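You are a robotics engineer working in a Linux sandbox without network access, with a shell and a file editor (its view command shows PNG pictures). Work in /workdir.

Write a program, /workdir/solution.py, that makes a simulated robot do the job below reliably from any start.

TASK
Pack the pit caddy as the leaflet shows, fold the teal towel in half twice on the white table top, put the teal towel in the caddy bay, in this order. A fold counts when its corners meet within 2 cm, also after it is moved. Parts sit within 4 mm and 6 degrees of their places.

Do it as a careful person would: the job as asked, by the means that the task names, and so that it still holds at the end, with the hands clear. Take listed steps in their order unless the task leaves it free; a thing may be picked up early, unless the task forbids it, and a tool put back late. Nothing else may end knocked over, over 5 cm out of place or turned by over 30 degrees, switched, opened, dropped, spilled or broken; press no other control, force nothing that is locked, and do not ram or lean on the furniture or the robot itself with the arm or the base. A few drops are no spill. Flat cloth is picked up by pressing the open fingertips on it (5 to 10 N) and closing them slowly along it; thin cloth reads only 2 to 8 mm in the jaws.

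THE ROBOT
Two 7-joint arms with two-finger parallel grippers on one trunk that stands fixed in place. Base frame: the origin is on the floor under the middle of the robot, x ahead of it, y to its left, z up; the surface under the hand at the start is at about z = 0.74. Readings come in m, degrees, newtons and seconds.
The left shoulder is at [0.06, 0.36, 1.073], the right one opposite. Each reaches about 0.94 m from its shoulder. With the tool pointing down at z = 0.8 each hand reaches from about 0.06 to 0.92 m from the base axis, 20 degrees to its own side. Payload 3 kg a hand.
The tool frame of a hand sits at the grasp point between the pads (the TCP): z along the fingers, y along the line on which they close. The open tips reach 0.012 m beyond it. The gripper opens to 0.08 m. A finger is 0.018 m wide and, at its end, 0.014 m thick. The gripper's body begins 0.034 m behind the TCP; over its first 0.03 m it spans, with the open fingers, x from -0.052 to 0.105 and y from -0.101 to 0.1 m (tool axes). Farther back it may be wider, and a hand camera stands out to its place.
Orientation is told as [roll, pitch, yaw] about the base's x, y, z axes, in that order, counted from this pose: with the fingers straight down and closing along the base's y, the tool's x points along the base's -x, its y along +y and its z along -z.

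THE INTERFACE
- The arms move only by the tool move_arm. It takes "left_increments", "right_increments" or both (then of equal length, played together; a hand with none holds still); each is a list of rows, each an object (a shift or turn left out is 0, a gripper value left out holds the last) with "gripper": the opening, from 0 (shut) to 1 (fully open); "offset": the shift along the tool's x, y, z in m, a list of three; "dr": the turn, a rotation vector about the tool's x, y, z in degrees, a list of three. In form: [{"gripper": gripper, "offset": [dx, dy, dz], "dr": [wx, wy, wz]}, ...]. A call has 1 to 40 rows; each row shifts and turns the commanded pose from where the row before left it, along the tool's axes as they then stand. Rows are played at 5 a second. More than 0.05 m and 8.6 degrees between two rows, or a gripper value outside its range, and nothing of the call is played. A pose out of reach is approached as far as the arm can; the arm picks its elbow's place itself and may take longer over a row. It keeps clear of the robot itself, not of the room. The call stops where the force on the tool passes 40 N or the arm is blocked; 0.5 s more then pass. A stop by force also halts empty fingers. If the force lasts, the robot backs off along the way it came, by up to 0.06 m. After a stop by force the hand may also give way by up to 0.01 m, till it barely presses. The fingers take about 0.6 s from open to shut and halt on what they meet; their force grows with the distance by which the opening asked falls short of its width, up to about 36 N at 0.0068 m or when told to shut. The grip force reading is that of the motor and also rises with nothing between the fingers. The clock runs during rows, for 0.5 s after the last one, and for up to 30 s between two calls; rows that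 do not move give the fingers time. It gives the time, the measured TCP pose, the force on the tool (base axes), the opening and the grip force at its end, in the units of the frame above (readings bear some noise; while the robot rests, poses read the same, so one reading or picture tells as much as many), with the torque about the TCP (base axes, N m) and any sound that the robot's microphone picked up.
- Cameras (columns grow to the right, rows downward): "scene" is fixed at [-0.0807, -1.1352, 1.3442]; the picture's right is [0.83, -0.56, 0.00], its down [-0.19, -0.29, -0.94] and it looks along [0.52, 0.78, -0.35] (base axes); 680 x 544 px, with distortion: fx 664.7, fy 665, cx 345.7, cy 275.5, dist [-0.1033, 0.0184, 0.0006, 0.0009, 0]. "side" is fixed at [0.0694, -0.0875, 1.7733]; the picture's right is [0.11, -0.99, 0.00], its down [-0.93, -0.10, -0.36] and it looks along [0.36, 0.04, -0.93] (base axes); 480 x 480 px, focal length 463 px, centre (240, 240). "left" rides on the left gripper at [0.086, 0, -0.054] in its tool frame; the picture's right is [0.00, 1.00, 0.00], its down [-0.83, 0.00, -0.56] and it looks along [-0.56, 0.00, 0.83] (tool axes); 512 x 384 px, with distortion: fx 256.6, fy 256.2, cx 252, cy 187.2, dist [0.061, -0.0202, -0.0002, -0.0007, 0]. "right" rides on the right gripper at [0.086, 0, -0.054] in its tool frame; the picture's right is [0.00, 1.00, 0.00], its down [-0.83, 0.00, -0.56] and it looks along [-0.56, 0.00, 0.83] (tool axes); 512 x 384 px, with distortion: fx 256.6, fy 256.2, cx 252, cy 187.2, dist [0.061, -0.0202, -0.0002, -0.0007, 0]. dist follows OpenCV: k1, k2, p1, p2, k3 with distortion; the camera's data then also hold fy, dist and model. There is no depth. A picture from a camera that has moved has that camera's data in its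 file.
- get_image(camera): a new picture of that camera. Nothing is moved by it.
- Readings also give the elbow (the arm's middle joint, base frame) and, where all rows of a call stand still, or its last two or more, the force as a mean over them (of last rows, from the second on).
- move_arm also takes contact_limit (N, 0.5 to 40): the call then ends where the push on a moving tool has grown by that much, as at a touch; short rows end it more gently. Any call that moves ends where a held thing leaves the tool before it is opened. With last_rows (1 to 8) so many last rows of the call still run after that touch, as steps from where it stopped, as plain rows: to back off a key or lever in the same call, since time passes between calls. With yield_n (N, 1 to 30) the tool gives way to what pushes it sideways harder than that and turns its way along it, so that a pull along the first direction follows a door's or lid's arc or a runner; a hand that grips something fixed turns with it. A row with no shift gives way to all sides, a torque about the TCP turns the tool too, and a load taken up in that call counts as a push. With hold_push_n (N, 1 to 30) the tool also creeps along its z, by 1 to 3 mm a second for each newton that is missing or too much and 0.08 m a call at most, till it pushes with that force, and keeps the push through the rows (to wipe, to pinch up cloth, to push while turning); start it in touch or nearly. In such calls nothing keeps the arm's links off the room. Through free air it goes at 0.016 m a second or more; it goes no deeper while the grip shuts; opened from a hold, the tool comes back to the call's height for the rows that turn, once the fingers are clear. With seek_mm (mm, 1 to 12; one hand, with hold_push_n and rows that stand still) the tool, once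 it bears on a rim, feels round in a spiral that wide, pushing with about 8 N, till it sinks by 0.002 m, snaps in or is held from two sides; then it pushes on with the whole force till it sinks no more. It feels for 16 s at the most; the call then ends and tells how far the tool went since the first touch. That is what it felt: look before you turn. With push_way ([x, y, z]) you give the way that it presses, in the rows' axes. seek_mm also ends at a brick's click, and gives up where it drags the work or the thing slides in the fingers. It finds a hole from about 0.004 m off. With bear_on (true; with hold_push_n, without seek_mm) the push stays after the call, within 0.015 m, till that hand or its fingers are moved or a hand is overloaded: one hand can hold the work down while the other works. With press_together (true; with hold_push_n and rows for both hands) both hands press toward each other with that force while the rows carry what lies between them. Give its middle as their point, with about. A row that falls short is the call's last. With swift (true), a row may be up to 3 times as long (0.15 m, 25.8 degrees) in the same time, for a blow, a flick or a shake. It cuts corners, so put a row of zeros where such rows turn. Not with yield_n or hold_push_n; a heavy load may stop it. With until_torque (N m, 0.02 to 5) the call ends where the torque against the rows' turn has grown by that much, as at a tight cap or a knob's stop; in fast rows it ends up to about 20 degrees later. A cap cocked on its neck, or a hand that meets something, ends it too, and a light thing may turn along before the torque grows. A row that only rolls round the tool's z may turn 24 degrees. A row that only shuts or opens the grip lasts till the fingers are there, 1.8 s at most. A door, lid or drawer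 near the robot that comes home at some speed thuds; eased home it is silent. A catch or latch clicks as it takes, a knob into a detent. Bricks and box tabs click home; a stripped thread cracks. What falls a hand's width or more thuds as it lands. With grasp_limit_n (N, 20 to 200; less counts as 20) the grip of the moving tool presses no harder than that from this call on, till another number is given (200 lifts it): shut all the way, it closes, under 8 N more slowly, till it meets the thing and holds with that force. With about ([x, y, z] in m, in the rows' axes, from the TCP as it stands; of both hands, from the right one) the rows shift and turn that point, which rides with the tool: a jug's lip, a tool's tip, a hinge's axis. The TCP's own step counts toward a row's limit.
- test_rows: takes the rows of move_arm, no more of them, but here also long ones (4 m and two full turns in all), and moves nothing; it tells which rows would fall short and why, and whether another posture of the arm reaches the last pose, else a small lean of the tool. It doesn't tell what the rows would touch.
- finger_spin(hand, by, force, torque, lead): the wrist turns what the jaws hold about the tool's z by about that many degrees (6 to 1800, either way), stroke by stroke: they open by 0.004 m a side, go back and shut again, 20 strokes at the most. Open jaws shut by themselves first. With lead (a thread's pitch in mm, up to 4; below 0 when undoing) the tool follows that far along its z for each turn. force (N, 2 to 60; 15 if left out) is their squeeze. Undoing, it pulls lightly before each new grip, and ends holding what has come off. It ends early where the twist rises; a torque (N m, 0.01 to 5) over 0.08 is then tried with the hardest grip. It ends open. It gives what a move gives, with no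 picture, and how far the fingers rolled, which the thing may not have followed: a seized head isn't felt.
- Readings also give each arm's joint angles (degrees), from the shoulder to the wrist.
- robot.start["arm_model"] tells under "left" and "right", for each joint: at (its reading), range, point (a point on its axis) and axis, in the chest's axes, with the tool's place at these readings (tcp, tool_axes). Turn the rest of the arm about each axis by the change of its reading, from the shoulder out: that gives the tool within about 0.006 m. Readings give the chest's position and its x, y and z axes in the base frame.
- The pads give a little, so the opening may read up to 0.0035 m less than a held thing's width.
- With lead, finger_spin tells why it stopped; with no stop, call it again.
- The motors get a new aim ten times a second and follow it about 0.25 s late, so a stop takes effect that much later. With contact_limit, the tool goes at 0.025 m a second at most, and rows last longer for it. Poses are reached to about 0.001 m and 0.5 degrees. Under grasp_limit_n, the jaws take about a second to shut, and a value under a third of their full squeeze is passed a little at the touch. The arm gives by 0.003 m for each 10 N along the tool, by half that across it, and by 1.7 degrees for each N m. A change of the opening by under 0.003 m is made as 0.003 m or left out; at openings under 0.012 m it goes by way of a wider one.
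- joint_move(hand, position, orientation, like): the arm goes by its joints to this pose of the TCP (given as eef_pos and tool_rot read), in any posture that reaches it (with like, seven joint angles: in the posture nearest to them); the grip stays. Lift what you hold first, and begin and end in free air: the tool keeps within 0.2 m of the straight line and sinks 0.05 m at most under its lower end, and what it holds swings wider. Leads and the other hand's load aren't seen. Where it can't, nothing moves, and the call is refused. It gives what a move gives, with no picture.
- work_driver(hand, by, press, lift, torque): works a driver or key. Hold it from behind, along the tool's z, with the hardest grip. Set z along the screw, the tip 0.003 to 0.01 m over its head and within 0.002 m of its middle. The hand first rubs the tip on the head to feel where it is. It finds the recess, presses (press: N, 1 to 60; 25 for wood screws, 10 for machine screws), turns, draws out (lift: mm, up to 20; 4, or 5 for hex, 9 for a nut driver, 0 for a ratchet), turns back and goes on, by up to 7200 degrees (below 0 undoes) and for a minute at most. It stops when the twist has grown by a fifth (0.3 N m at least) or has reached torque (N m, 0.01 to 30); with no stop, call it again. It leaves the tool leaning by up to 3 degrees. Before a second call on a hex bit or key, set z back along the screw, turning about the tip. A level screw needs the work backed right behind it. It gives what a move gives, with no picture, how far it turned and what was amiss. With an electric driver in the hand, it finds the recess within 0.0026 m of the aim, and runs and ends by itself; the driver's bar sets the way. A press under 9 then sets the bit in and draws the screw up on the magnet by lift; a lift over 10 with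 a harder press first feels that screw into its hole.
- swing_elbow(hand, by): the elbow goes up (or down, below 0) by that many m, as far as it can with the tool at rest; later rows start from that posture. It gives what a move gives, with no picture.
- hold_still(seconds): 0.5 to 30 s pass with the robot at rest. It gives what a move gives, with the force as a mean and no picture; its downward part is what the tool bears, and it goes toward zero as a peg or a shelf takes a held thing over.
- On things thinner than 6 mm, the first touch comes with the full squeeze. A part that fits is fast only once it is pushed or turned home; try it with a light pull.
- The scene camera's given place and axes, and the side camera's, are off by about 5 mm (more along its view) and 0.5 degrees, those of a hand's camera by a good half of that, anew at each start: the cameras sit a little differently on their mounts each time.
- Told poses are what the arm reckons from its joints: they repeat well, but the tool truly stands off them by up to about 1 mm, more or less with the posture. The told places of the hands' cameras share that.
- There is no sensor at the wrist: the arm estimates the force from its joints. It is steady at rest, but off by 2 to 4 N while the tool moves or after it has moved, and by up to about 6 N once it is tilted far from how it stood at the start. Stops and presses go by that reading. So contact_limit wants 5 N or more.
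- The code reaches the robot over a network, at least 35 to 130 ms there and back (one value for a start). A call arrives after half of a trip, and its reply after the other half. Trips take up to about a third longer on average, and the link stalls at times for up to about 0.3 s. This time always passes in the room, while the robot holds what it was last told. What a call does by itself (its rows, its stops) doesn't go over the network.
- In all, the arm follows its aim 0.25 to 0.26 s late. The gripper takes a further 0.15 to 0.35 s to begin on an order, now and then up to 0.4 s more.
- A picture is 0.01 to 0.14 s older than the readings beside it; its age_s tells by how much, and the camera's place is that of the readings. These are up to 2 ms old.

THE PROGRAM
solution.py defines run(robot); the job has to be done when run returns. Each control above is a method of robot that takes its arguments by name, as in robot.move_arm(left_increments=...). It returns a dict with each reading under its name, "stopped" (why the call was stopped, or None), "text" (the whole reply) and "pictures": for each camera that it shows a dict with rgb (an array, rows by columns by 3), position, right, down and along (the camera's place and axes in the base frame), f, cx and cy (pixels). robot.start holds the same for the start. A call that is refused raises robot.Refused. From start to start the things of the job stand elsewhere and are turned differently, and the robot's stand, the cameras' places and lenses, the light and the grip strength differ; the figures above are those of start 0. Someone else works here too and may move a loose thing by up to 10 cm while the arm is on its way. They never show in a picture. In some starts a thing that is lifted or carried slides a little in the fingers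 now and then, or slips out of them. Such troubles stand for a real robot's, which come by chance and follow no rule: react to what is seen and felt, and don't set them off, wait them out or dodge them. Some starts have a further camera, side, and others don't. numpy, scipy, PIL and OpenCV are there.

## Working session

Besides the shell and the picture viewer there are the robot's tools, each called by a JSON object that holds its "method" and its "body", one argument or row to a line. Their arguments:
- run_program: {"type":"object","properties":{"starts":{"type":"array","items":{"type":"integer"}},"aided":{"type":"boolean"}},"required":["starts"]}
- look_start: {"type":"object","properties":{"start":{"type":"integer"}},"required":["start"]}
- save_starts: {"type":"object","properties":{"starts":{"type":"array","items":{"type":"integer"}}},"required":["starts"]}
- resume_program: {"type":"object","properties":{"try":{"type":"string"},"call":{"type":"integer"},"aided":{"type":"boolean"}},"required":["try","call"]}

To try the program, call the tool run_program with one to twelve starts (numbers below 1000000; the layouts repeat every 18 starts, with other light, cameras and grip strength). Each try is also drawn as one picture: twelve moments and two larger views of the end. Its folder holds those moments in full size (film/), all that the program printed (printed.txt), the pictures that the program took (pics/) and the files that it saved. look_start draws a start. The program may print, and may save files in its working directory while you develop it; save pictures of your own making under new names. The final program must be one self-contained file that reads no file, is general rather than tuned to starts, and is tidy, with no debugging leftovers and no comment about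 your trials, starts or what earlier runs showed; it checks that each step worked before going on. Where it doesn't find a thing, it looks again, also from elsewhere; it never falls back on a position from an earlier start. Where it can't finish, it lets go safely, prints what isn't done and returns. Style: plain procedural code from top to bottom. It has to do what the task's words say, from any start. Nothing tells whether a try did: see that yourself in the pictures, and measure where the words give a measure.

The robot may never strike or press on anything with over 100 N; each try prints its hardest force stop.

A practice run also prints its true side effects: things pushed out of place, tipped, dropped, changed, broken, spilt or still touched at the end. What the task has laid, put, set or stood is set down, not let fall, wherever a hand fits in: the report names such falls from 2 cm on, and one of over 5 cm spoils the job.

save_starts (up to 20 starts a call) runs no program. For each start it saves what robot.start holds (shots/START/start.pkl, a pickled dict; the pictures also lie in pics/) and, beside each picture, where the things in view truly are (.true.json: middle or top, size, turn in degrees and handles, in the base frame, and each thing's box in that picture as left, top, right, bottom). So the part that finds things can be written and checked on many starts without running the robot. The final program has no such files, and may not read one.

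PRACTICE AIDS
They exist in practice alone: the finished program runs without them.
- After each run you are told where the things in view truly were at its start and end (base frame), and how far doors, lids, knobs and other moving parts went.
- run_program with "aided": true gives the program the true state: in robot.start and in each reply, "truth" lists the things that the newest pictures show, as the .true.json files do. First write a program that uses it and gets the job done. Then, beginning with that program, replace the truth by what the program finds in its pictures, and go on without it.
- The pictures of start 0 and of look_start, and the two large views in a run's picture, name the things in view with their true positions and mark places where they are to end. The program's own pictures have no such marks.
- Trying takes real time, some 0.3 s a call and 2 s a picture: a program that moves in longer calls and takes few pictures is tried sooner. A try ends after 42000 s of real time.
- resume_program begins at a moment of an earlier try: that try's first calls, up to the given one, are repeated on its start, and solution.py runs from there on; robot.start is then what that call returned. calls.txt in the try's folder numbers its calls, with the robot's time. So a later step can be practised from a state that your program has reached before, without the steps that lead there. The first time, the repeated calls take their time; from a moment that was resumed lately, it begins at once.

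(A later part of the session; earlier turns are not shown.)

```bash
cd /workdir; cat src/h_towel_see.py; cat w/dev.py; cat w/e5.py
```

```text
# ---------------------------------------------------------------- seeing the towel

TOWEL_LONG, TOWEL_SHORT = 0.389, 0.275
OUTLINE_GAP = 0.002
MOST_SHADE_STEP = 0.085


def plan_view(views, name, low, high, gap, height=0.002):
    """A layer as seen from above on a level: one map for each view, NaN where it doesn't show."""
    xs, ys = np.arange(low[0], high[0], gap), np.arange(low[1], high[1], gap)
    cells = lattice(xs, ys, [state["table"] + height])
    return np.array([sample(layer(view, name), project(view, cells)).reshape(len(xs), len(ys)) for view in views])


def towel_outline(views, low, high, gap=0.001, height=0.002):
    """The outline of the teal patch that the views agree on, counterclockwise; or None."""
    teal = np.nan_to_num(np.fmin.reduce(plan_view(views, "teal", low, high, gap, height)))
    teal = cv2.morphologyEx(cv2.GaussianBlur(teal, (0, 0), 0.8), cv2.MORPH_CLOSE, np.ones((5, 5), np.uint8))
    patches, _ = cv2.findContours(np.uint8(teal > 0.45), cv2.RETR_EXTERNAL, cv2.CHAIN_APPROX_NONE)
    patch = max(patches, key=cv2.contourArea, default=None)
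    if patch is None or cv2.contourArea(patch) * gap ** 2 < 0.001:
        return None
    line = ndimage.gaussian_filter1d(patch[:, 0, ::-1] * gap + np.asarray(low)[:2], 1.5, axis=0, mode="wrap")
    line = line[::int(np.sign(area_of(line)))]
    along = np.r_[0, np.cumsum(length(np.diff(line, axis=0)))]
    return np.c_[tuple(np.interp(np.arange(0, along[-1], OUTLINE_GAP), along, line[:, k]) for k in (0, 1))]


def area_of(outline):
    return np.sum(outline[:, 0] * np.roll(outline[:, 1], -1) - outline[:, 1] * np.roll(outline[:, 0], -1)) / 2


def left_of(way):
    return np.asarray(way)[..., ::-1] * [-1, 1]


def straight_run(points):
    """The line along which these points set out: a point on it, its way, and how far they keep to it."""
    for count in range(8, min(len(points), 30), 2):
        middle = points[2:count].mean(axis=0)
        way = unit((points[2:count] - middle).T @ np.arange(count - 2))
        if count > 8 and np.abs((points[2:count] - middle) @ left_of(way)).max() > 0.0015:
            break
        run = middle, way, count * OUTLINE_GAP
    return run


def flatness(views, tip, inward):
    """How evenly the cloth is shaded behind a corner, from 0 (in folds) to 1 (flat)."""
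    reach, aside = lattice(span(0.012, 0.065, 0.003), span(-25, 25, 5)).T
    points = np.c_[tip + reach[:, None] * direction(heading(inward) + aside), 0 * reach + state["table"] + 0.002]
    shades = [np.log(sample(cv2.GaussianBlur(layer(view, "bright"), (0, 0), 1), project(view, points)) + 0.001)
              for view in views]
    return ramp(np.mean([shade.std() for shade in shades if np.isfinite(shade).all()] or 1), 0.12, 0.06)


def corners_of(outline, views):
    """The outline's pointed places, each with the odds of its being a corner of the towel, the likeliest first."""
    tiny, sharp, pointed, wide = (wrap(heading(np.roll(outline, -reach, axis=0) - outline)
                                       - heading(outline - np.roll(outline, reach, axis=0))) for reach in (4, 8, 20, 40))
    ahead = (outline - outline.mean(axis=0)) @ state["way"]
    odds = np.exp(1.3 * ramp(tiny, 20, 70) + 1.4 * ramp(pointed, 30, 120) + 0.011 * wide
                  + 28 * area_of(outline) - 6 * ahead - 3.6) * np.where(ahead > 0.02, 0.05 ** bool(state["folds"]), 1)
    corners = []
    for index in np.flatnonzero((sharp > 25) & (sharp == ndimage.maximum_filter1d(sharp, 21, mode="wrap"))):
        onward = np.roll(outline, -index, axis=0)
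        (a, way_a, run_a), (b, way_b, run_b) = straight_run(onward), straight_run(np.roll(onward[::-1], 1, axis=0))
        angle = (heading(way_b) - heading(way_a)) % 360
        tip = a + way_a * np.linalg.lstsq(np.c_[way_a, -way_b], b - a, rcond=None)[0][0]
        inward = direction(heading(way_a) + angle / 2)
        square = (np.exp(-((angle - 92) / 18) ** 2) * ramp(length(outline - tip).min(), 0.008, 0.004)
                  * (0.4 + 0.3 * ramp(run_a, 0.016, 0.05) + 0.3 * ramp(run_b, 0.016, 0.05))) > 0.25
        if not square:
            tip, inward = onward[0], left_of(unit(onward[12] - onward[-12]))
        corners.append({"tip": tip, "inward": inward, "square": square, "score": odds[index] / (1 + odds[index]),
                        "flat": flatness(views, tip, inward) > 0.4 and state["folds"] < 2})
    return sorted(corners, key=lambda corner: -corner["score"])


def rectangle_of(outline):
    """The four corners of the outline's straight sides, counterclockwise from a long side; and its worst stray."""
    corners = cv2.boxPoints(cv2.minAreaRect(np.float32(outline))).astype(float)
    corners = corners[::int(np.sign(area_of(corners)))]
    if length(corners[1] - corners[0]) < length(corners[2] - corners[1]):
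        corners = np.roll(corners, 1, axis=0)
    for _ in range(3):
        normals = left_of(unit(np.roll(corners, -1, axis=0) - corners))
        off = dot(outline[:, None] - corners, normals)
        side = off.argmin(axis=1)
        lines = [cv2.fitLine(np.float32(outline[side == k] * 1000), cv2.DIST_HUBER, 0, 0.01, 0.01).ravel()
                 for k in range(4) if np.sum(side == k) > 5]
        if len(lines) < 4:
            break
        corners = np.array([a[2:] + a[:2] * np.linalg.lstsq(np.c_[a[:2], -b[:2]], b[2:] - a[2:], rcond=None)[0][0]
                            for a, b in zip(np.roll(lines, 1, axis=0), lines)], float) / 1000
    missing = length(outline[:, None] - corners).min(axis=0).max()
    return corners, max(np.abs(off.min(axis=1)).max(), missing * 0.7)


def free_hems(outline, way):
    """The long hems that lie straight at their full length, each as its two ends, counterclockwise.

    A side that was held may be folded in, so only the one that trailed along this way counts,
    unless the towel shows its full width. The corners themselves may be curled.
    """
    corners, hems = rectangle_of(outline)[0], []
    for first, second in (corners[:2], corners[2:]):
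        ahead = unit(second - first)
        along, depth = (outline - first) @ ahead, (outline - first) @ left_of(ahead)
        flanks = [along[(depth > 0.03) & (depth < 0.09) & (side * (along - TOWEL_LONG / 2) > 0)] for side in (-1, 1)]
        if min(map(len, flanks)) < 20 or max(map(np.ptp, flanks)) > 0.02:
            continue
        start, end = map(np.median, flanks)
        base = depth[(depth < 0.1) & (along > start + 0.045) & (along < end - 0.045)]
        tucked = TOWEL_SHORT - np.median(depth[depth > 0.16].tolist() or 0)
        if (abs(end - start - TOWEL_LONG) < 0.018 and len(base) and np.abs(base).max() < 0.013
                and -0.02 < tucked < (0.1 if left_of(ahead) @ way > 0.7 else 0.022)):
            hems.append(first + np.outer([start, end], ahead))
    return hems


def flat_hem(outline, lack):
    """A hem from which the towel lies flat to beyond its middle, with at most this much lacking at any corner."""
    way = state["way"]
    for hem in sorted(free_hems(outline, way), key=lambda ends: ends.sum(axis=0) @ way):
        ahead = unit(hem[1] - hem[0])
        along, depth = (outline - hem.mean(axis=0)) @ ahead, (outline - hem[0]) @ left_of(ahead)
        flanks = np.abs(along[(depth > 0.02) & (depth < TOWEL_SHORT / 2 + 0.025)]) - length(hem[1] - hem[0]) / 2
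        tucked = TOWEL_SHORT - np.median(depth[depth > 0.16])
        lacks = length(outline[:, None] - np.vstack([hem, tips_of(outline)[0]])).min(axis=0)
        if (flanks.min() > -0.024 and flanks.max() < 0.015 and lacks.max() < lack
                and tucked < (0.068 if left_of(ahead) @ way > 0.7 else 0.008)):
            return tuple(hem)
    return None


def hem_corners(outline, hem):
    """The hem's ends as corners to scoop it up by, moved a little along it to where it isn't curled."""
    ahead = unit(hem[1] - hem[0])
    along = (outline[np.abs((outline - hem[0]) @ left_of(ahead)) < 0.008] - hem[0]) @ ahead
    tips = hem[0] + np.outer(np.clip([along.min(), along.max()], 0, length(hem[1] - hem[0])), ahead)
    return [{"tip": tip, "inward": unit(left_of(ahead) + side * ahead), "square": True, "flat": True, "score": 2.0}
            for tip, end, side in zip(tips, hem, (1, -1)) if length(tip - end) < 0.016]


def tips_of(outline):
    """Where the sides of the spread towel meet, counterclockwise from a long side, and how much cloth lacks at each."""
    corners, tips = rectangle_of(outline)[0], []
    for corner, *ends in zip(corners, np.roll(corners, 1, axis=0), np.roll(corners, -1, axis=0)):
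        sides = unit(np.array(ends) - corner)
        spots = (outline - corner) @ np.linalg.pinv(sides)
        flanks = [spots[(np.abs(spots[:, 1 - k] - 0.045) < 0.02) & (spots[:, k] < 0.015), k] for k in (0, 1)]
        tips.append(corner + [np.median(flank.tolist() or 0) for flank in flanks] @ sides)
    tips = np.array(tips)
    short = np.tile([TOWEL_LONG, TOWEL_SHORT], 2) - 0.009 - length(np.roll(tips, -1, axis=0) - tips)
    return tips, np.max([length(outline[:, None] - tips).min(axis=0), short, np.roll(short, 1)], axis=0)


def loop_of(outline, way, along, across):
    """The middle and the outward way of the folded side that led along this way; None unless the fold is neat.

    Neat is a rectangle of about this size along that side and across it. If the corners of the
    layers don't meet, one layer stands out and the rectangle is too large or too ragged.
    """
    corners, stray = rectangle_of(outline)
    sides = np.roll(corners, -1, axis=0) - corners
    lead = (-left_of(unit(sides)) @ way).argmax()
    excess = length(np.roll(sides, -lead, axis=0)) - [along, across] * 2
    if stray > 0.024 or excess.max() > 0.010 or excess.min() < -0.021:
        return None
    outward = unit(-left_of(sides[lead] - sides[lead - 2]))
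    return corners.mean(axis=0) + outward * ((corners[lead] + sides[lead] / 2 - corners.mean(axis=0)) @ outward), outward


def rise_at(view, outline, tip):
    """How high the cloth stands at this corner, judged by how much it hides from a camera that looks over it."""
    outward = left_of(unit(np.roll(outline, 4, axis=0) - np.roll(outline, -4, axis=0)))
    slant = dot(outline - view["at"][:2], outward) / (view["at"][2] - state["table"])
    spots = outline[(slant > 0.45) & (length(outline - outline[length(outline - tip).argmin()]) < 0.0095)]
    columns = [project(view, lattice([x], [y], state["table"] + np.arange(0, 0.04, 0.0005))) for x, y in spots]
    return 0.0005 * max((np.sum(sample(layer(view, "teal"), column) > 0.45) for column in columns), default=0)


def shade_step(view, outline, tip):
    """The sharpest step in shade behind this corner; the edge of a layer that is turned over makes one."""
    spots = tip + lattice(*[np.arange(-90, 91) * 0.001] * 2).reshape(181, 181, 2)
    cloth = cv2.fillPoly(np.zeros((181, 181), np.uint8), [np.int32((outline - tip)[:, ::-1] * 1000 + 90.5)], 1)
    bright = sample(layer(view, "bright"), project(view, np.insert(spots, 2, state["table"] + 0.004, axis=2)))
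    steps = np.nan_to_num(ndimage.gaussian_gradient_magnitude(np.log(bright + 0.001), 1.6))
    return steps[(ndimage.distance_transform_edt(cloth) > 10) & (length(spots - tip) < 0.08)].max(initial=0)


def roughness(views, outline, tip):
    """How far the layers stand up or fall short at this corner of the folded towel; endless if one is turned over."""
    if max(shade_step(view, outline, tip) for view in views) > MOST_SHADE_STEP:
        return np.inf
    slanting = max(views, key=lambda view: length(view["at"][:2] - tip) / (view["at"][2] - state["table"]))
    return max(rise_at(slanting, outline, tip) - ground_at(tip), length(outline - tip).min())


def edge_near(view, spot, outward):
    """The towel's edge where it is expected at this spot, as seen from near; None if it isn't there."""
    steps = np.arange(-0.025, 0.0251, 0.0005)
    spots = spot + steps[:, None, None] * outward + span(-0.015, 0.015, 0.003)[:, None] * left_of(outward)
    points = np.dstack([spots, np.full(spots.shape[:2], state["table"] + 0.003)])
    teal = np.nan_to_num(sample(layer(view, "teal"), project(view, points))) > 0.45
    if teal[:20].mean() < 0.7 or teal[-20:].mean() > 0.3:
        return None
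    return spot + outward * np.median(steps[-1 - teal[::-1].argmax(axis=0)])


def work_area():
    """The low and high corner of the part of the table where the towel is looked for."""
    x, y = state["walls"] - ROOM
    return np.array([state.get("front", x - 0.30), y - 0.95]), np.array([x + 0.48, y + 0.2])


def centre_of(outline):
    return (outline.min(axis=0) + outline.max(axis=0)) / 2


def front_edge(views):
    """Where the white table top begins."""
    x, y = state["walls"] - ROOM
    white = np.nan_to_num(plan_view(views, "white", [x - 0.3, y - 0.65], [x, y - 0.2], 0.002)).max(axis=0)
    return x - 0.294 + 0.002 * np.flatnonzero(white.mean(axis=1) < 0.3).max(initial=0)


def chart_table(robot):
    """Notes where the towel and the other heap of cloth lie, and how much room each spot of the table has."""
    x, y = state["walls"] - ROOM
    spots = (("right", 0.0, -0.88, 20), ("right", 0.1, -0.5, 5), ("left", 0.0, -0.3, 20))
    views = [look_from(robot, hand, np.array([x + ahead, y + aside, state["table"] + 0.36, 0, pitch, 0]))
             for hand, ahead, aside, pitch in spots]
    state.setdefault("front", front_edge(views))
    low, high = work_area()
    outline = towel_outline(views, low, high)
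    if outline is None:
        raise Unfinished("the towel was not found, so it is not folded and not in the bay")
    state["towel"] = centre_of(outline)
    cells = lattice(np.arange(low[0], high[0], 0.01), np.arange(low[1], high[1], 0.01), [state["table"]])
    state["heaps"] = {"shirt": heap_cloud(views, "yellow", cells[cells[:, 1] < y - 0.25], 0.10)}
    bare = np.nan_to_num([plan_view(views, name, low, high, 0.01) for name in ("white", "teal")]).max(axis=(0, 1))
    bare = ndimage.binary_closing(np.pad(bare > 0.4, 2), iterations=2)
    to_rim = ndimage.distance_transform_edt(bare)[2:-2, 2:-2] * 0.01 - 0.02
    to_things = cKDTree(obstacles()[:, :2]).query(cells[:, :2])[0].reshape(to_rim.shape)
    state["room"] = np.minimum(2 * to_rim, to_things)


def room_at(spots):
    return np.nan_to_num(sample(state["room"].T, (spots[..., :2] - work_area()[0]) / 0.01))


def stand_back(robot):
    """Takes the hands up and away from each other, and raises the elbows."""
    aims = state["aim"]
    apart = min(aims["left"][1] - aims["right"][1] - 0.34, 0)
    ways = {hand: [roomy(hand, np.r_[aims[hand][0], aims[hand][1] + share * apart * (hand == "right"),
                                     max(aims[hand][2], state["table"] + height), aims[hand][3:]])
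                   for share, height in ((0.3, 0.16), (1, SAFE_HEIGHT))] for hand in HANDS}
    if move(robot, ways):
        for hand in HANDS[::-1] * 2:
            go(robot, hand, ways[hand][1], step=0.02)
    for hand in HANDS:
        note(robot.swing_elbow(hand=hand, by=0.2))
    unwind(robot)


def see_towel(robot):
    """Looks at the towel from two sides; returns the views and its outline."""
    def vantage():
        return np.clip(state["towel"], [0.45, -0.4], [0.6, 0.15])

    for _ in range(3):
        stand_back(robot)
        x, y = vantage()
        poses = {hand: roomy(hand, [x - 0.09 * side, y + 0.145 * side, state["table"] + 0.36, 0, -3, -90 * side])
                 for hand, side in SIDE.items()}
        if move(robot, abreast(poses), opening=0.08):
            park(robot)
        views = [look(robot, hand) for hand in HANDS]
        outline = towel_outline(views, *work_area())
        if outline is None:
            chart_table(robot)
            continue
        state["towel"] = centre_of(outline)
        if abs(vantage()[1] - y) < max(0.26 - np.ptp(outline[:, 1]) / 2, 0.035):
            break
    if outline is None:
        raise Unfinished("the towel was not found, so it is not folded and not in the bay")
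    return views, outline


# ---------------- DEV instrumentation (not part of the final program)
import pickle as _pk, time as _tm, traceback as _tb, sys as _sys
np.set_printoptions(suppress=True, precision=4, linewidth=250)
_D = {"n": 0, "depth": 0, "looks": 0}
def _fmt(x):
    if isinstance(x, dict):
        if "foot" in x: return "<%s %s %s z%s y%.0f%s>" % (x["colour"], x["kind"], (x["foot"]*1000).round(1), np.degrees(x["axes"][:2,2]).round(1), heading(x["axes"][:,0]), " s%.2f" % x["score"] if "score" in x else "")
        if "raw" in x: return "view%s" % x.get("id", "")
        if "spot" in x: return "seat(%s %s %.3f)" % (x["colour"], x["kind"], x["rest"])
        return "{" + ",".join("%s:%s" % (k, _fmt(v)) for k, v in x.items()) + "}"
    if isinstance(x, np.ndarray): return str(x.round(4)) if x.size < 13 else "arr%s" % (x.shape,)
    if isinstance(x, (list, tuple)): return "[" + ", ".join(map(_fmt, x[:12])) + "]"
    if isinstance(x, (float, np.floating)): return "%.4g" % x
    if hasattr(x, "move_arm"): return ""
    return str(x)
def log(*a):
    with open("log.txt", "a") as f: f.write("%4d %6.1f %s%s\n" % (_D["n"], state.get("reply", {}).get("t", 0), " " * _D["depth"], " ".join(map(_fmt, a))))
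def _wrap(name, args=True, pre=False, extra=None):
    f = globals().get(name)
    if f is None: return
    def g(*a, **k):
        if pre: log(">", name, *(a if args else ()))
        _D["depth"] += 1; t = _tm.process_time()
        try: r = f(*a, **k)
        finally: _D["depth"] -= 1
        log(name, *(a if args and not pre else ()), "->", r, *(extra() if extra else ()), "cpu%.1f" % (_tm.process_time() - t) if _tm.process_time() - t > 1 else "")
        return r
    globals()[name] = g
_look = look
def look(robot, hand):
    v = _look(robot, hand); _D["looks"] += 1; v["id"] = "%d%s" % (_D["n"], hand[0])
    p = _D["pic"]
    with open("looks%s.pkl" % (_D["looks"] // 100 or ""), "ab") as f:
        _pk.dump(dict(n=_D["n"], hand=hand, by=_sys._getframe(1).f_code.co_name, pic={k: x for k, x in p.items() if k != "rgb"}, png=cv2.imencode(".png", p["rgb"])[1], pose=v["pose"], width=state["width"][hand], mount=state["mount"].get(hand), truth=_D.get("truth"),
                      state={k: x for k, x in state.items() if k not in ("views", "reply", "heaps")}), f)
    return v
class _Robot:
    def __init__(s, r): s.r = r; s.start = r.start; s.Refused = r.Refused
    def __getattr__(s, name):
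        f = getattr(s.r, name)
        def g(**k):
            _D["n"] += 1
            try: r = f(**k)
            except s.Refused as e: log("REFUSED", name, str(e)[:200]); raise
            if "truth" in r: _D["truth"] = r["truth"]
            if name == "get_image": _D["pic"] = r["pictures"][k["camera"]]
            elif name in ("swing_elbow", "joint_move"): log("SWING" if name[0] == "s" else "UNWIND", _sys._getframe(1).f_code.co_name, k["hand"], state["reply"][k["hand"] + "_elbow"], r[k["hand"] + "_elbow"], np.round(state["reply"][k["hand"] + "_joint angles"]), np.round(r[k["hand"] + "_joint angles"]))
            elif name == "test_rows":
                if "fall short" in r["text"]: log("short:", r["text"][:130].replace("\n", " "))
            else:
                snd = [l for l in r["text"].splitlines() if "sound" in l.lower() or "heard" in l.lower()]
                extra = [l for l in r["text"].splitlines() if "out of reach" in l or (l.split(":")[0] not in r and not l.startswith(("chest", "left_", "right_", "t:")))]
                if "blocked" in str(r.get("stopped")): log("BLOCK", r["left_elbow"], r["right_elbow"], np.round(r["left_joint angles"]), np.round(r["right_joint angles"]))
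                if extra and not r.get("stopped"): log("TEXT", " | ".join(extra)[:400])
                if r.get("stopped") or snd or "contact_limit" in k or "hold_push_n" in k:
                    log("STOP" if r.get("stopped") else "move", str(r.get("stopped")).replace("the force on the tool changed by as much as was asked","touch")[:330], snd, *[(h[0], np.array(r[h + "_eef_pos"]), np.array(r[h + "_force"]), r[h + "_gripper_width"], *((np.array(r[h + "_torque"]), np.array(r[h + "_tool_rot"])) if "hold_push_n" in k else ())) for h in HANDS if h + "_increments" in k])
            return r
        return g
for _n in ("find_caddy", "find_leaflet", "find_mount", "nothing_moved", "in_reach"): _wrap(_n, args=False)
for _n in ("refit_caddy",): _wrap(_n)
for _n in ("check_grip", "set_jaws"): _wrap(_n)
_wrap("plan_transfer", args=False)
for _n in ("fill_seat", "pick_up", "insert", "shift", "set_down"): _wrap(_n, pre=True)
_wrap("survey", extra=lambda: (len(state["views"]), state["parts"]))
_pl = part_likeness
def part_likeness(views, part, *a, **k):
    r = _pl(views, part, *a, **k)
    if _sys._getframe(1).f_code.co_name in ("pick_up", "fill_seat") or (_sys._getframe(1).f_code.co_name == "nothing_moved" and r < 0.5): log("likeness", views, part, r)
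    return r
_run = run
def run(robot):
    try: _run(_Robot(robot))
    except Exception: log(_tb.format_exc()); print(_tb.format_exc()[-600:])
    log("END", [s["filled"] for s in state["seats"]]); _pk.dump({k: x for k, x in state.items() if k not in ("views", "reply")}, open("state.pkl", "wb"))
    print("calls", _D["n"], "looks", _D["looks"], "filled", sum(s["filled"] for s in state["seats"]))
for _n in ("plan_lift", "free_hems"): _wrap(_n, args=False)
_wrap("reach_lay", args=False, extra=lambda: (state["way"], state["aim"]["left"].round(2), state["aim"]["right"].round(2)))
_wrap("nip", extra=lambda: (state["width"],))
for _n in ("pull_taut", "edge_near"): _wrap(_n)
for _n in ("fold_along", "fold_across", "take_ridge", "draw_packet", "give_up"): _wrap(_n, pre=True)
_wrap("lift_towel", args=False, pre=True); _wrap("lay_flat", pre=True)
_lo = loop_of
def loop_of(o, *a):
    r = _lo(o, *a); c, st = rectangle_of(o); log("RECT", (length(np.roll(c, -1, 0) - c) * 1000).round(), round(st * 1000, 1), "->", r); return r

_wrap("take_corner", args=False)
def plane_img(v, lo, hi, res=.001):
    P = np.stack(np.broadcast_arrays(np.arange(hi[0], lo[0], -res)[:, None], np.arange(hi[1], lo[1], -res)[None], .742), -1)
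    uv = project(v, P).astype(np.float32)
    return np.uint8(255 * np.clip(cv2.remap(v["rgb"], uv[..., 0], uv[..., 1], cv2.INTER_CUBIC)[:, :, ::-1] * .7, 0, 1) ** .7).copy()
def save_img(tag, im):
    _D["snaps"] = _D.get("snaps", 0) + 1; cv2.imwrite("s%02d_%s.png" % (_D["snaps"], tag), im)
def truth_corners():
    t = [t for t in (_D.get("truth") or []) if "towel" in t["name"]]
    return np.array(t[0]["own_corners"]) if t else None
def draw_outline(views, o, tag="see"):
    mid = (o.min(0) + o.max(0)) / 2; lo, hi, res = mid - .26, mid + .26, .0012
    im = plane_img(min(views, key=lambda v: length(v["at"][:2] - mid)), lo, hi, res)
    px = lambda p: (int((hi[1] - p[1]) / res), int((hi[0] - p[0]) / res))
    for p in o[::2]: cv2.circle(im, px(p), 0, (0, 255, 255), -1)
    for c in corners_of(o, views)[:7]:
        cv2.line(im, px(c["tip"]), px(c["tip"] + .03 * c["inward"]), (0, 0, 255), 1); cv2.putText(im, "%.2f%s" % (c["score"], "f" * int(c["flat"])), px(c["tip"] - .02 * c["inward"] + [0, .015]), 0, .45, (0, 0, 200), 1)
    tc = truth_corners()
    if tc is not None:
        for k, p in enumerate(tc): cv2.circle(im, px(p), 3, (255, 0, 255), 1); cv2.putText(im, str(k), px(p + [0, -.005, 0]), 0, .4, (255, 0, 255), 1)
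        log("TRUE", tc.ravel(), np.array([length(tc[i] - tc[j]) for i, j in ((0, 1), (1, 2), (2, 3), (3, 0), (0, 2), (1, 3))]).round(3))
    cv2.putText(im, "n%d mid %.2f %.2f area %.4f" % (_D["n"], *mid, area_of(o)), (4, im.shape[0] - 6), 0, .45, (255, 0, 0), 1)
    save_img(tag, im)
_to = towel_outline
def towel_outline(views, *a, **k):
    o = _to(views, *a, **k)
    if o is not None and _sys._getframe(1).f_code.co_name in ("see_towel", "see_packet"): draw_outline(views, o)
    return o

_pl2 = plan_lift
def plan_lift(robot, o, cs):
    picks, poses = _pl2(robot, o, cs)
    name = "s%02d_see.png" % _D["snaps"]; im = cv2.imread(name); hi = centre_of(o) + .26
    px = lambda p: (int((hi[1] - p[1]) / .0012), int((hi[0] - p[0]) / .0012))
    for p in poses.values():
        for s in (-1, 1): cv2.circle(im, px(p[:2] + s * .032 * direction(p[5] + 90)), 5, (255, 255, 255), 2)
    cv2.imwrite(name, im); return picks, poses

def scene_snap(robot, tag):
    im = robot.get_image(camera="scene")["pictures"]["scene"]["rgb"][:, :, ::-1]
    cv2.imwrite("h%02d_%s.jpg" % (_D.get("snaps", 0), tag), im)
_ho = hang_out
def hang_out(robot, hands):
    r = _ho(robot, hands); log("HANG", r, state["width"])
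    if _D.get("shake_snaps"): scene_snap(robot, "b")
    return r
_wrap("fold_down", args=False, pre=True); _wrap("corner_near")

_wrap("pinch_loop", args=False); _wrap("flat_hem"); _wrap("pat_tip", pre=True); _wrap("look_at_tip")

# ---- batch: own verifier decides, truth logged
MOST_SECONDS = 2150
def tgap(robot, tag):
    c = truth_corners(); w = state["way"]
    if c is None or not w.any(): log("GAP", tag, "none"); return 1.0
    d = c - c.mean(0); g = length(c[:, None] - c).max()
    log("GAP", tag, round(g * 1000), np.round(np.c_[d[:, :2] @ w, d[:, :2] @ left_of(w) * -state["hems"], c[:, 2] - .74] * 1000).ravel()); return g
_tr = take_ridge
def take_ridge(robot, first, *a):
    r = _tr(robot, first, *a)
    log("RIDGE", first, r, state["width"], state["pose"]); return r
_sp = see_packet
def see_packet(robot):
    v, o = _sp(robot); _D["bay"] = o is not None and (np.abs(caddy_spots(o) - BAY) < BAY_HALF + 0.002).all()
    _D["g"] = tgap(robot, "bay" if _D["bay"] else "table")
    return v, o
for _n in ("roughness", "rise_at", "shade_step", "corners_meet", "sits_in"): _wrap(_n, args=False)
_st = stow_towel
def stow_towel(robot):
    r = _st(robot); log("STOWED", r, _D["g"]); return r
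_ft = pack_towel
def pack_towel(robot):
    log("PACKED"); _ft(robot); log("DONE")
    print("t", state["reply"]["t"], "gap", _D["g"])

_wrap("smooth_corner"); _wrap("stroke")
```

```bash
cd /workdir; cat src/d_world.py src/f_survey.py
```

```text
# ---------------------------------------------------------------- the things and their shapes

BOTTLE_COLOURS = ("purple", "green", "yellow", "red")
CADDY_HALF = np.array([0.1478, 0.1277])
CADDY_CORNER, RIM_HEIGHT, FOOT_HEIGHT, FOOT_INSET = 0.012, 0.0355, 0.0015, 0.002
CADDY_WALL, CADDY_FLOOR, CADDY_DIVIDER = 0.037, 0.004, 0.042
POST, POST_TOP = np.array([0.094, 0.088]), 0.118
SOCKETS, SOCKET_TOP = (np.array([0.094, -0.016]), np.array([0.094, -0.058])), 0.036
RINGS = {"yellow": np.array([0.120, 0.028]), "red": np.array([0.068, 0.028]),
         "purple": np.array([0.120, -0.102]), "green": np.array([0.068, -0.102])}
RING_TOP, RING_RADII = 0.028, (0.0144, 0.0180)
BAY, BAY_HALF = np.array([-0.052, 0.0]), np.array([0.092, 0.124])
WHEEL_RADIUS, WHEEL_HEIGHT = 0.029, 0.025
DISH_RADIUS = 0.022
PACK_SIZE, PACK_ROUNDING = np.array([0.025, 0.047, 0.096]), 0.0004
LABEL = np.array([[-0.0202, 0.036], [0.0202, 0.036], [0.0202, 0.0865], [-0.0202, 0.0865]])
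BAND, CAP = (0.030, 0.050), (0.058, 0.074)
HEIGHTS = {"wheel": WHEEL_HEIGHT, "pack": 0.096, "bottle": 0.088}
LEAFLET_HALF, LEAFLET_SLOPE = 0.21, np.array([0.150, 0.263])


def placed(frame, points):
    """Points of a thing that stands on the table at frame (x, y, yaw), in the base frame."""
    return np.asarray(points, float) @ turn(frame[2]).T + [frame[0], frame[1], state["table"]]


def in_caddy(spot, height=0.0):
    return placed(state["caddy"], [spot[0], spot[1], height])


def caddy_spots(points):
    """Where these points lie over the caddy's floor."""
    return (np.asarray(points)[..., :2] - state["caddy"][:2]) @ turn(state["caddy"][2])[:2, :2]


def span(low, high, gap):
    return np.linspace(low, high, int(np.ceil((high - low) / gap)) + 1)


def drum(radius, bottom, top):
    return np.vstack([arc(radius, z, count=max(4, int(radius / 0.0009))) for z in span(bottom, top, 0.007)])


def block(low, high, gap=0.007):
    return lattice(*[span(a, b, gap) for a, b in zip(low, high)])


def part_cloud(part):
    if part["kind"] == "wheel":
        points = np.vstack([drum(WHEEL_RADIUS, 0, WHEEL_HEIGHT), arc(0.015, WHEEL_HEIGHT, count=10)])
    elif part["kind"] == "pack":
        points = block(PACK_SIZE * [-0.5, -0.5, 0], PACK_SIZE * [0.5, 0.5, 1], 0.0085)
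    else:
        points = np.vstack([drum(0.014, 0, 0.054), drum(0.009, 0.058, 0.074), drum(0.003, 0.081, 0.088)])
    return part["foot"] + points @ part["axes"].T


def caddy_cloud():
    u, v = CADDY_HALF
    pieces = [block([x - 0.002, -v, 0.016], [x + 0.002, v, CADDY_WALL]) for x in (0.002 - u, CADDY_DIVIDER, u - 0.002)]
    pieces += [block([-u, y - 0.002, 0.016], [u, y + 0.002, CADDY_WALL]) for y in (0.002 - v, v - 0.002)]
    pieces += [drum(0.018, 0.02, RING_TOP) + np.r_[spot, 0] for spot in RINGS.values()]
    pieces += [block([-0.027, -0.016, SOCKET_TOP], [0.027, 0.016, SOCKET_TOP]) + np.r_[spot, 0] for spot in SOCKETS]
    pieces.append(drum(0.002, 0.01, POST_TOP) + np.r_[POST, 0])
    return placed(state["caddy"], np.vstack(pieces))


def leaflet_cloud():
    sheet = lattice(span(0, 1, 0.03), span(-LEAFLET_HALF, LEAFLET_HALF, 0.012))
    face = np.c_[sheet[:, 0] * LEAFLET_SLOPE[0], sheet[:, 1], sheet[:, 0] * LEAFLET_SLOPE[1]]
    stand = block([0.02, -LEAFLET_HALF, 0], [0.19, LEAFLET_HALF, 0.26], 0.02)
    stand = stand[stand[:, 2] * LEAFLET_SLOPE[0] < stand[:, 0] * LEAFLET_SLOPE[1]]
    return placed(state["leaflet"], np.vstack([face, stand]))


def make_seats():
    """The places in the caddy, in the leaflet's order."""
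    seats = [("wheel", "dark", POST, CADDY_FLOOR + level * WHEEL_HEIGHT, POST_TOP) for level in range(4)]
    seats += [("pack", "blue", spot, CADDY_FLOOR, SOCKET_TOP) for spot in SOCKETS]
    seats += [("bottle", colour, RINGS[colour], CADDY_FLOOR, RING_TOP) for colour in BOTTLE_COLOURS]
    return [dict(zip(("kind", "colour", "spot", "rest", "rim"), seat), filled=False) for seat in seats]


def seated(seat, frame=None):
    """The part as it sits in this seat, with the caddy at frame or where it was last seen."""
    frame = state["caddy"] if frame is None else frame
    return {"kind": seat["kind"], "colour": seat["colour"], "foot": placed(frame, [*seat["spot"], seat["rest"]]),
            "axes": turn(frame[2] + 90)}


def packed_clouds(frame=None):
    return [part_cloud(seated(seat, frame)) for seat in state["seats"] if seat["filled"]]


def obstacles(without=()):
    """Points on everything that stands on the table, except the given parts."""
    loose = [part_cloud(part) for part in state["parts"] if not any(part is other for other in without)]
    return np.vstack([caddy_cloud(), leaflet_cloud(), *state["heaps"].values(), *packed_clouds(), *loose])


# ---------------------------------------------------------------- looking round

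OTHER = {"left": "right", "right": "left"}
SAFE_HEIGHT = 0.30
ROOM = np.array([0.46, 0.30])  # The hands stay this near to the caddy ahead and to the left, where walls stand.


def rest_pose(hand):
    """Where a hand waits, out of the other one's way."""
    y = max(0.42, state["caddy"][1] + 0.05) if hand == "left" else -0.52
    return np.array([0.46, y, state["table"] + 0.34, 0, 20, 0])


def hop(robot, goals, **options):
    """Moves hands to their poses, straight up first where they are low."""
    ways = {}
    for hand, goal in goals.items():
        here = state["aim"][hand]
        ways[hand] = [np.r_[here[:2], max(here[2], min(goal[2], state["table"] + SAFE_HEIGHT)), here[3:]], goal]
    return move(robot, ways, **options)


def park(robot):
    """Takes both hands to where they wait, one at a time if the arms are in each other's way."""
    if hop(robot, {hand: rest_pose(hand) for hand in HANDS}, opening=0.08):
        for hand in HANDS * 2:
            go(robot, hand, state["aim"][hand] + [0, 0.08 * SIDE[hand], 0, 0, 0, 0], rest_pose(hand), step=0.02)


def unwind(robot):
    """Turns back a shoulder or a wrist that has wound itself up toward its stop."""
    for hand in HANDS:
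        joints, pose = state["reply"][hand + "_joint angles"], rest_pose(hand).tolist()
        if abs(joints[2]) > 90 or abs(joints[4]) > 110:
            park(robot)
            with suppress(robot.Refused):
                note(robot.joint_move(hand=hand, position=pose[:3], orientation=pose[3:], like=[0, 0, 0, 130, 0, 80, 0]),
                     exact=[hand])


def first_looks(robot):
    """Calibrates the hands' cameras and finds the caddy and the leaflet."""
    views = []
    for left_y, right_y in ((0.33, -0.20), (0.55, -0.05), (0.10, -0.45)):
        hop(robot, {hand: [0.52, y, state["table"] + 0.38, 0, 25, 0] for hand, y in zip(HANDS, (left_y, right_y))},
            opening=0.08)
        for hand in HANDS:
            if hand not in state["mount"]:
                view = make_view(robot.get_image(camera=hand)["pictures"][hand])
                mount, share = find_mount(view, state["pose"][hand])
                if share > 0.6:
                    state["mount"][hand] = mount
            views.append(look(robot, hand))
        state["caddy"] = find_caddy(views[-2:])
        if state["caddy"] is not None and len(state["mount"]) == 2:
            break
    if state["caddy"] is None:
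        raise Unfinished("the caddy was not found, so nothing is packed or folded")
    x, y = state["caddy"][:2]
    state["walls"] = np.array([x, y]) + ROOM
    views = []
    for aside in (-0.05, 0.08, -0.2):
        hop(robot, {"left": [x + 0.08, y + aside, state["table"] + 0.33, 0, -25, 0], "right": rest_pose("right")})
        views.append(look(robot, "left"))
        state["leaflet"] = find_leaflet(views)
        if state["leaflet"] is not None:
            return
    raise Unfinished("the leaflet was not found, so nothing is packed or folded")


def follow_caddy(view, search=True):
    """Measures the caddy anew in this view; False if it can't be made out."""
    frame, share = refit_caddy([view], state["caddy"])
    if share < 0.55:
        frame = find_caddy([view]) if search else None
    if frame is not None:
        state["caddy"] = frame
    return frame is not None


def viewpoints():
    """Hands and poses from which to look over the table, the most telling first."""
    x, y = state["caddy"][:2]
    spots = [("left", 0.04, -0.22, 0, 30, 0), ("right", 0.06, -0.56, 15, 20, 0), ("left", 0.19, -0.12, 0, 22, 0),
             ("left", 0.10, -0.34, 0, 22, -25), ("left", 0.10, 0.08, 0, 25, 0), ("right", 0.16, -0.42, 0, 20, 25)]
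    return [(hand, np.array([x + ahead, y + aside, state["table"] + 0.33, *angles]))
            for hand, ahead, aside, *angles in spots]


def look_from(robot, hand, pose):
    hop(robot, {hand: pose, OTHER[hand]: rest_pose(OTHER[hand])}, opening=0.08)
    return look(robot, hand)


def table_cells(gap):
    """Points on the table round the caddy and on the floor of its bay."""
    x, y = state["caddy"][:2]
    cells = block([x - 0.24, y - 0.64, state["table"]], [x + 0.48, y + 0.34, state["table"]], gap)
    spots = caddy_spots(cells)
    in_bay = (np.abs(spots - BAY) < BAY_HALF - 0.01).all(axis=1)
    cells[in_bay, 2] += CADDY_FLOOR
    ahead, aside = ((cells[:, :2] - state["leaflet"][:2]) @ turn(state["leaflet"][2])[:2, :2]).T
    on_leaflet = (ahead > -0.005) & (np.abs(aside) < LEAFLET_HALF)
    return cells[(in_bay | (np.abs(spots) > CADDY_HALF + 0.01).any(axis=1)) & ~on_leaflet]


def survey(robot):
    """Finds the caddy, the parts that are still loose and the heaps of cloth."""
    wanted = Counter((seat["kind"], seat["colour"]) for seat in state["seats"] if not seat["filled"])
    views, found = [], {key: [] for key in wanted}

    def in_doubt(key):
        return sum(part["score"] > 0.55 for part in found[key]) < wanted[key]

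    for hand, pose in viewpoints():
        view = look_from(robot, hand, pose)
        if not views:
            follow_caddy(view)
        views.append(covered(view, packed_clouds()))
        cells = table_cells(0.004)
        for key, some in product(wanted, (views, views[-1:])[:len(views)]):
            if in_doubt(key):
                found[key] = max(found[key], find_parts(some, *key, wanted[key], cells),
                                 key=lambda parts: sum(part["score"] for part in parts))
        if not any(map(in_doubt, wanted)):
            break
    state["parts"] = [part for parts in found.values() for part in parts]
    state["heaps"]["towel"] = heap_cloud(views, "teal", table_cells(0.012), 0.075)
    state["views"] = views
```

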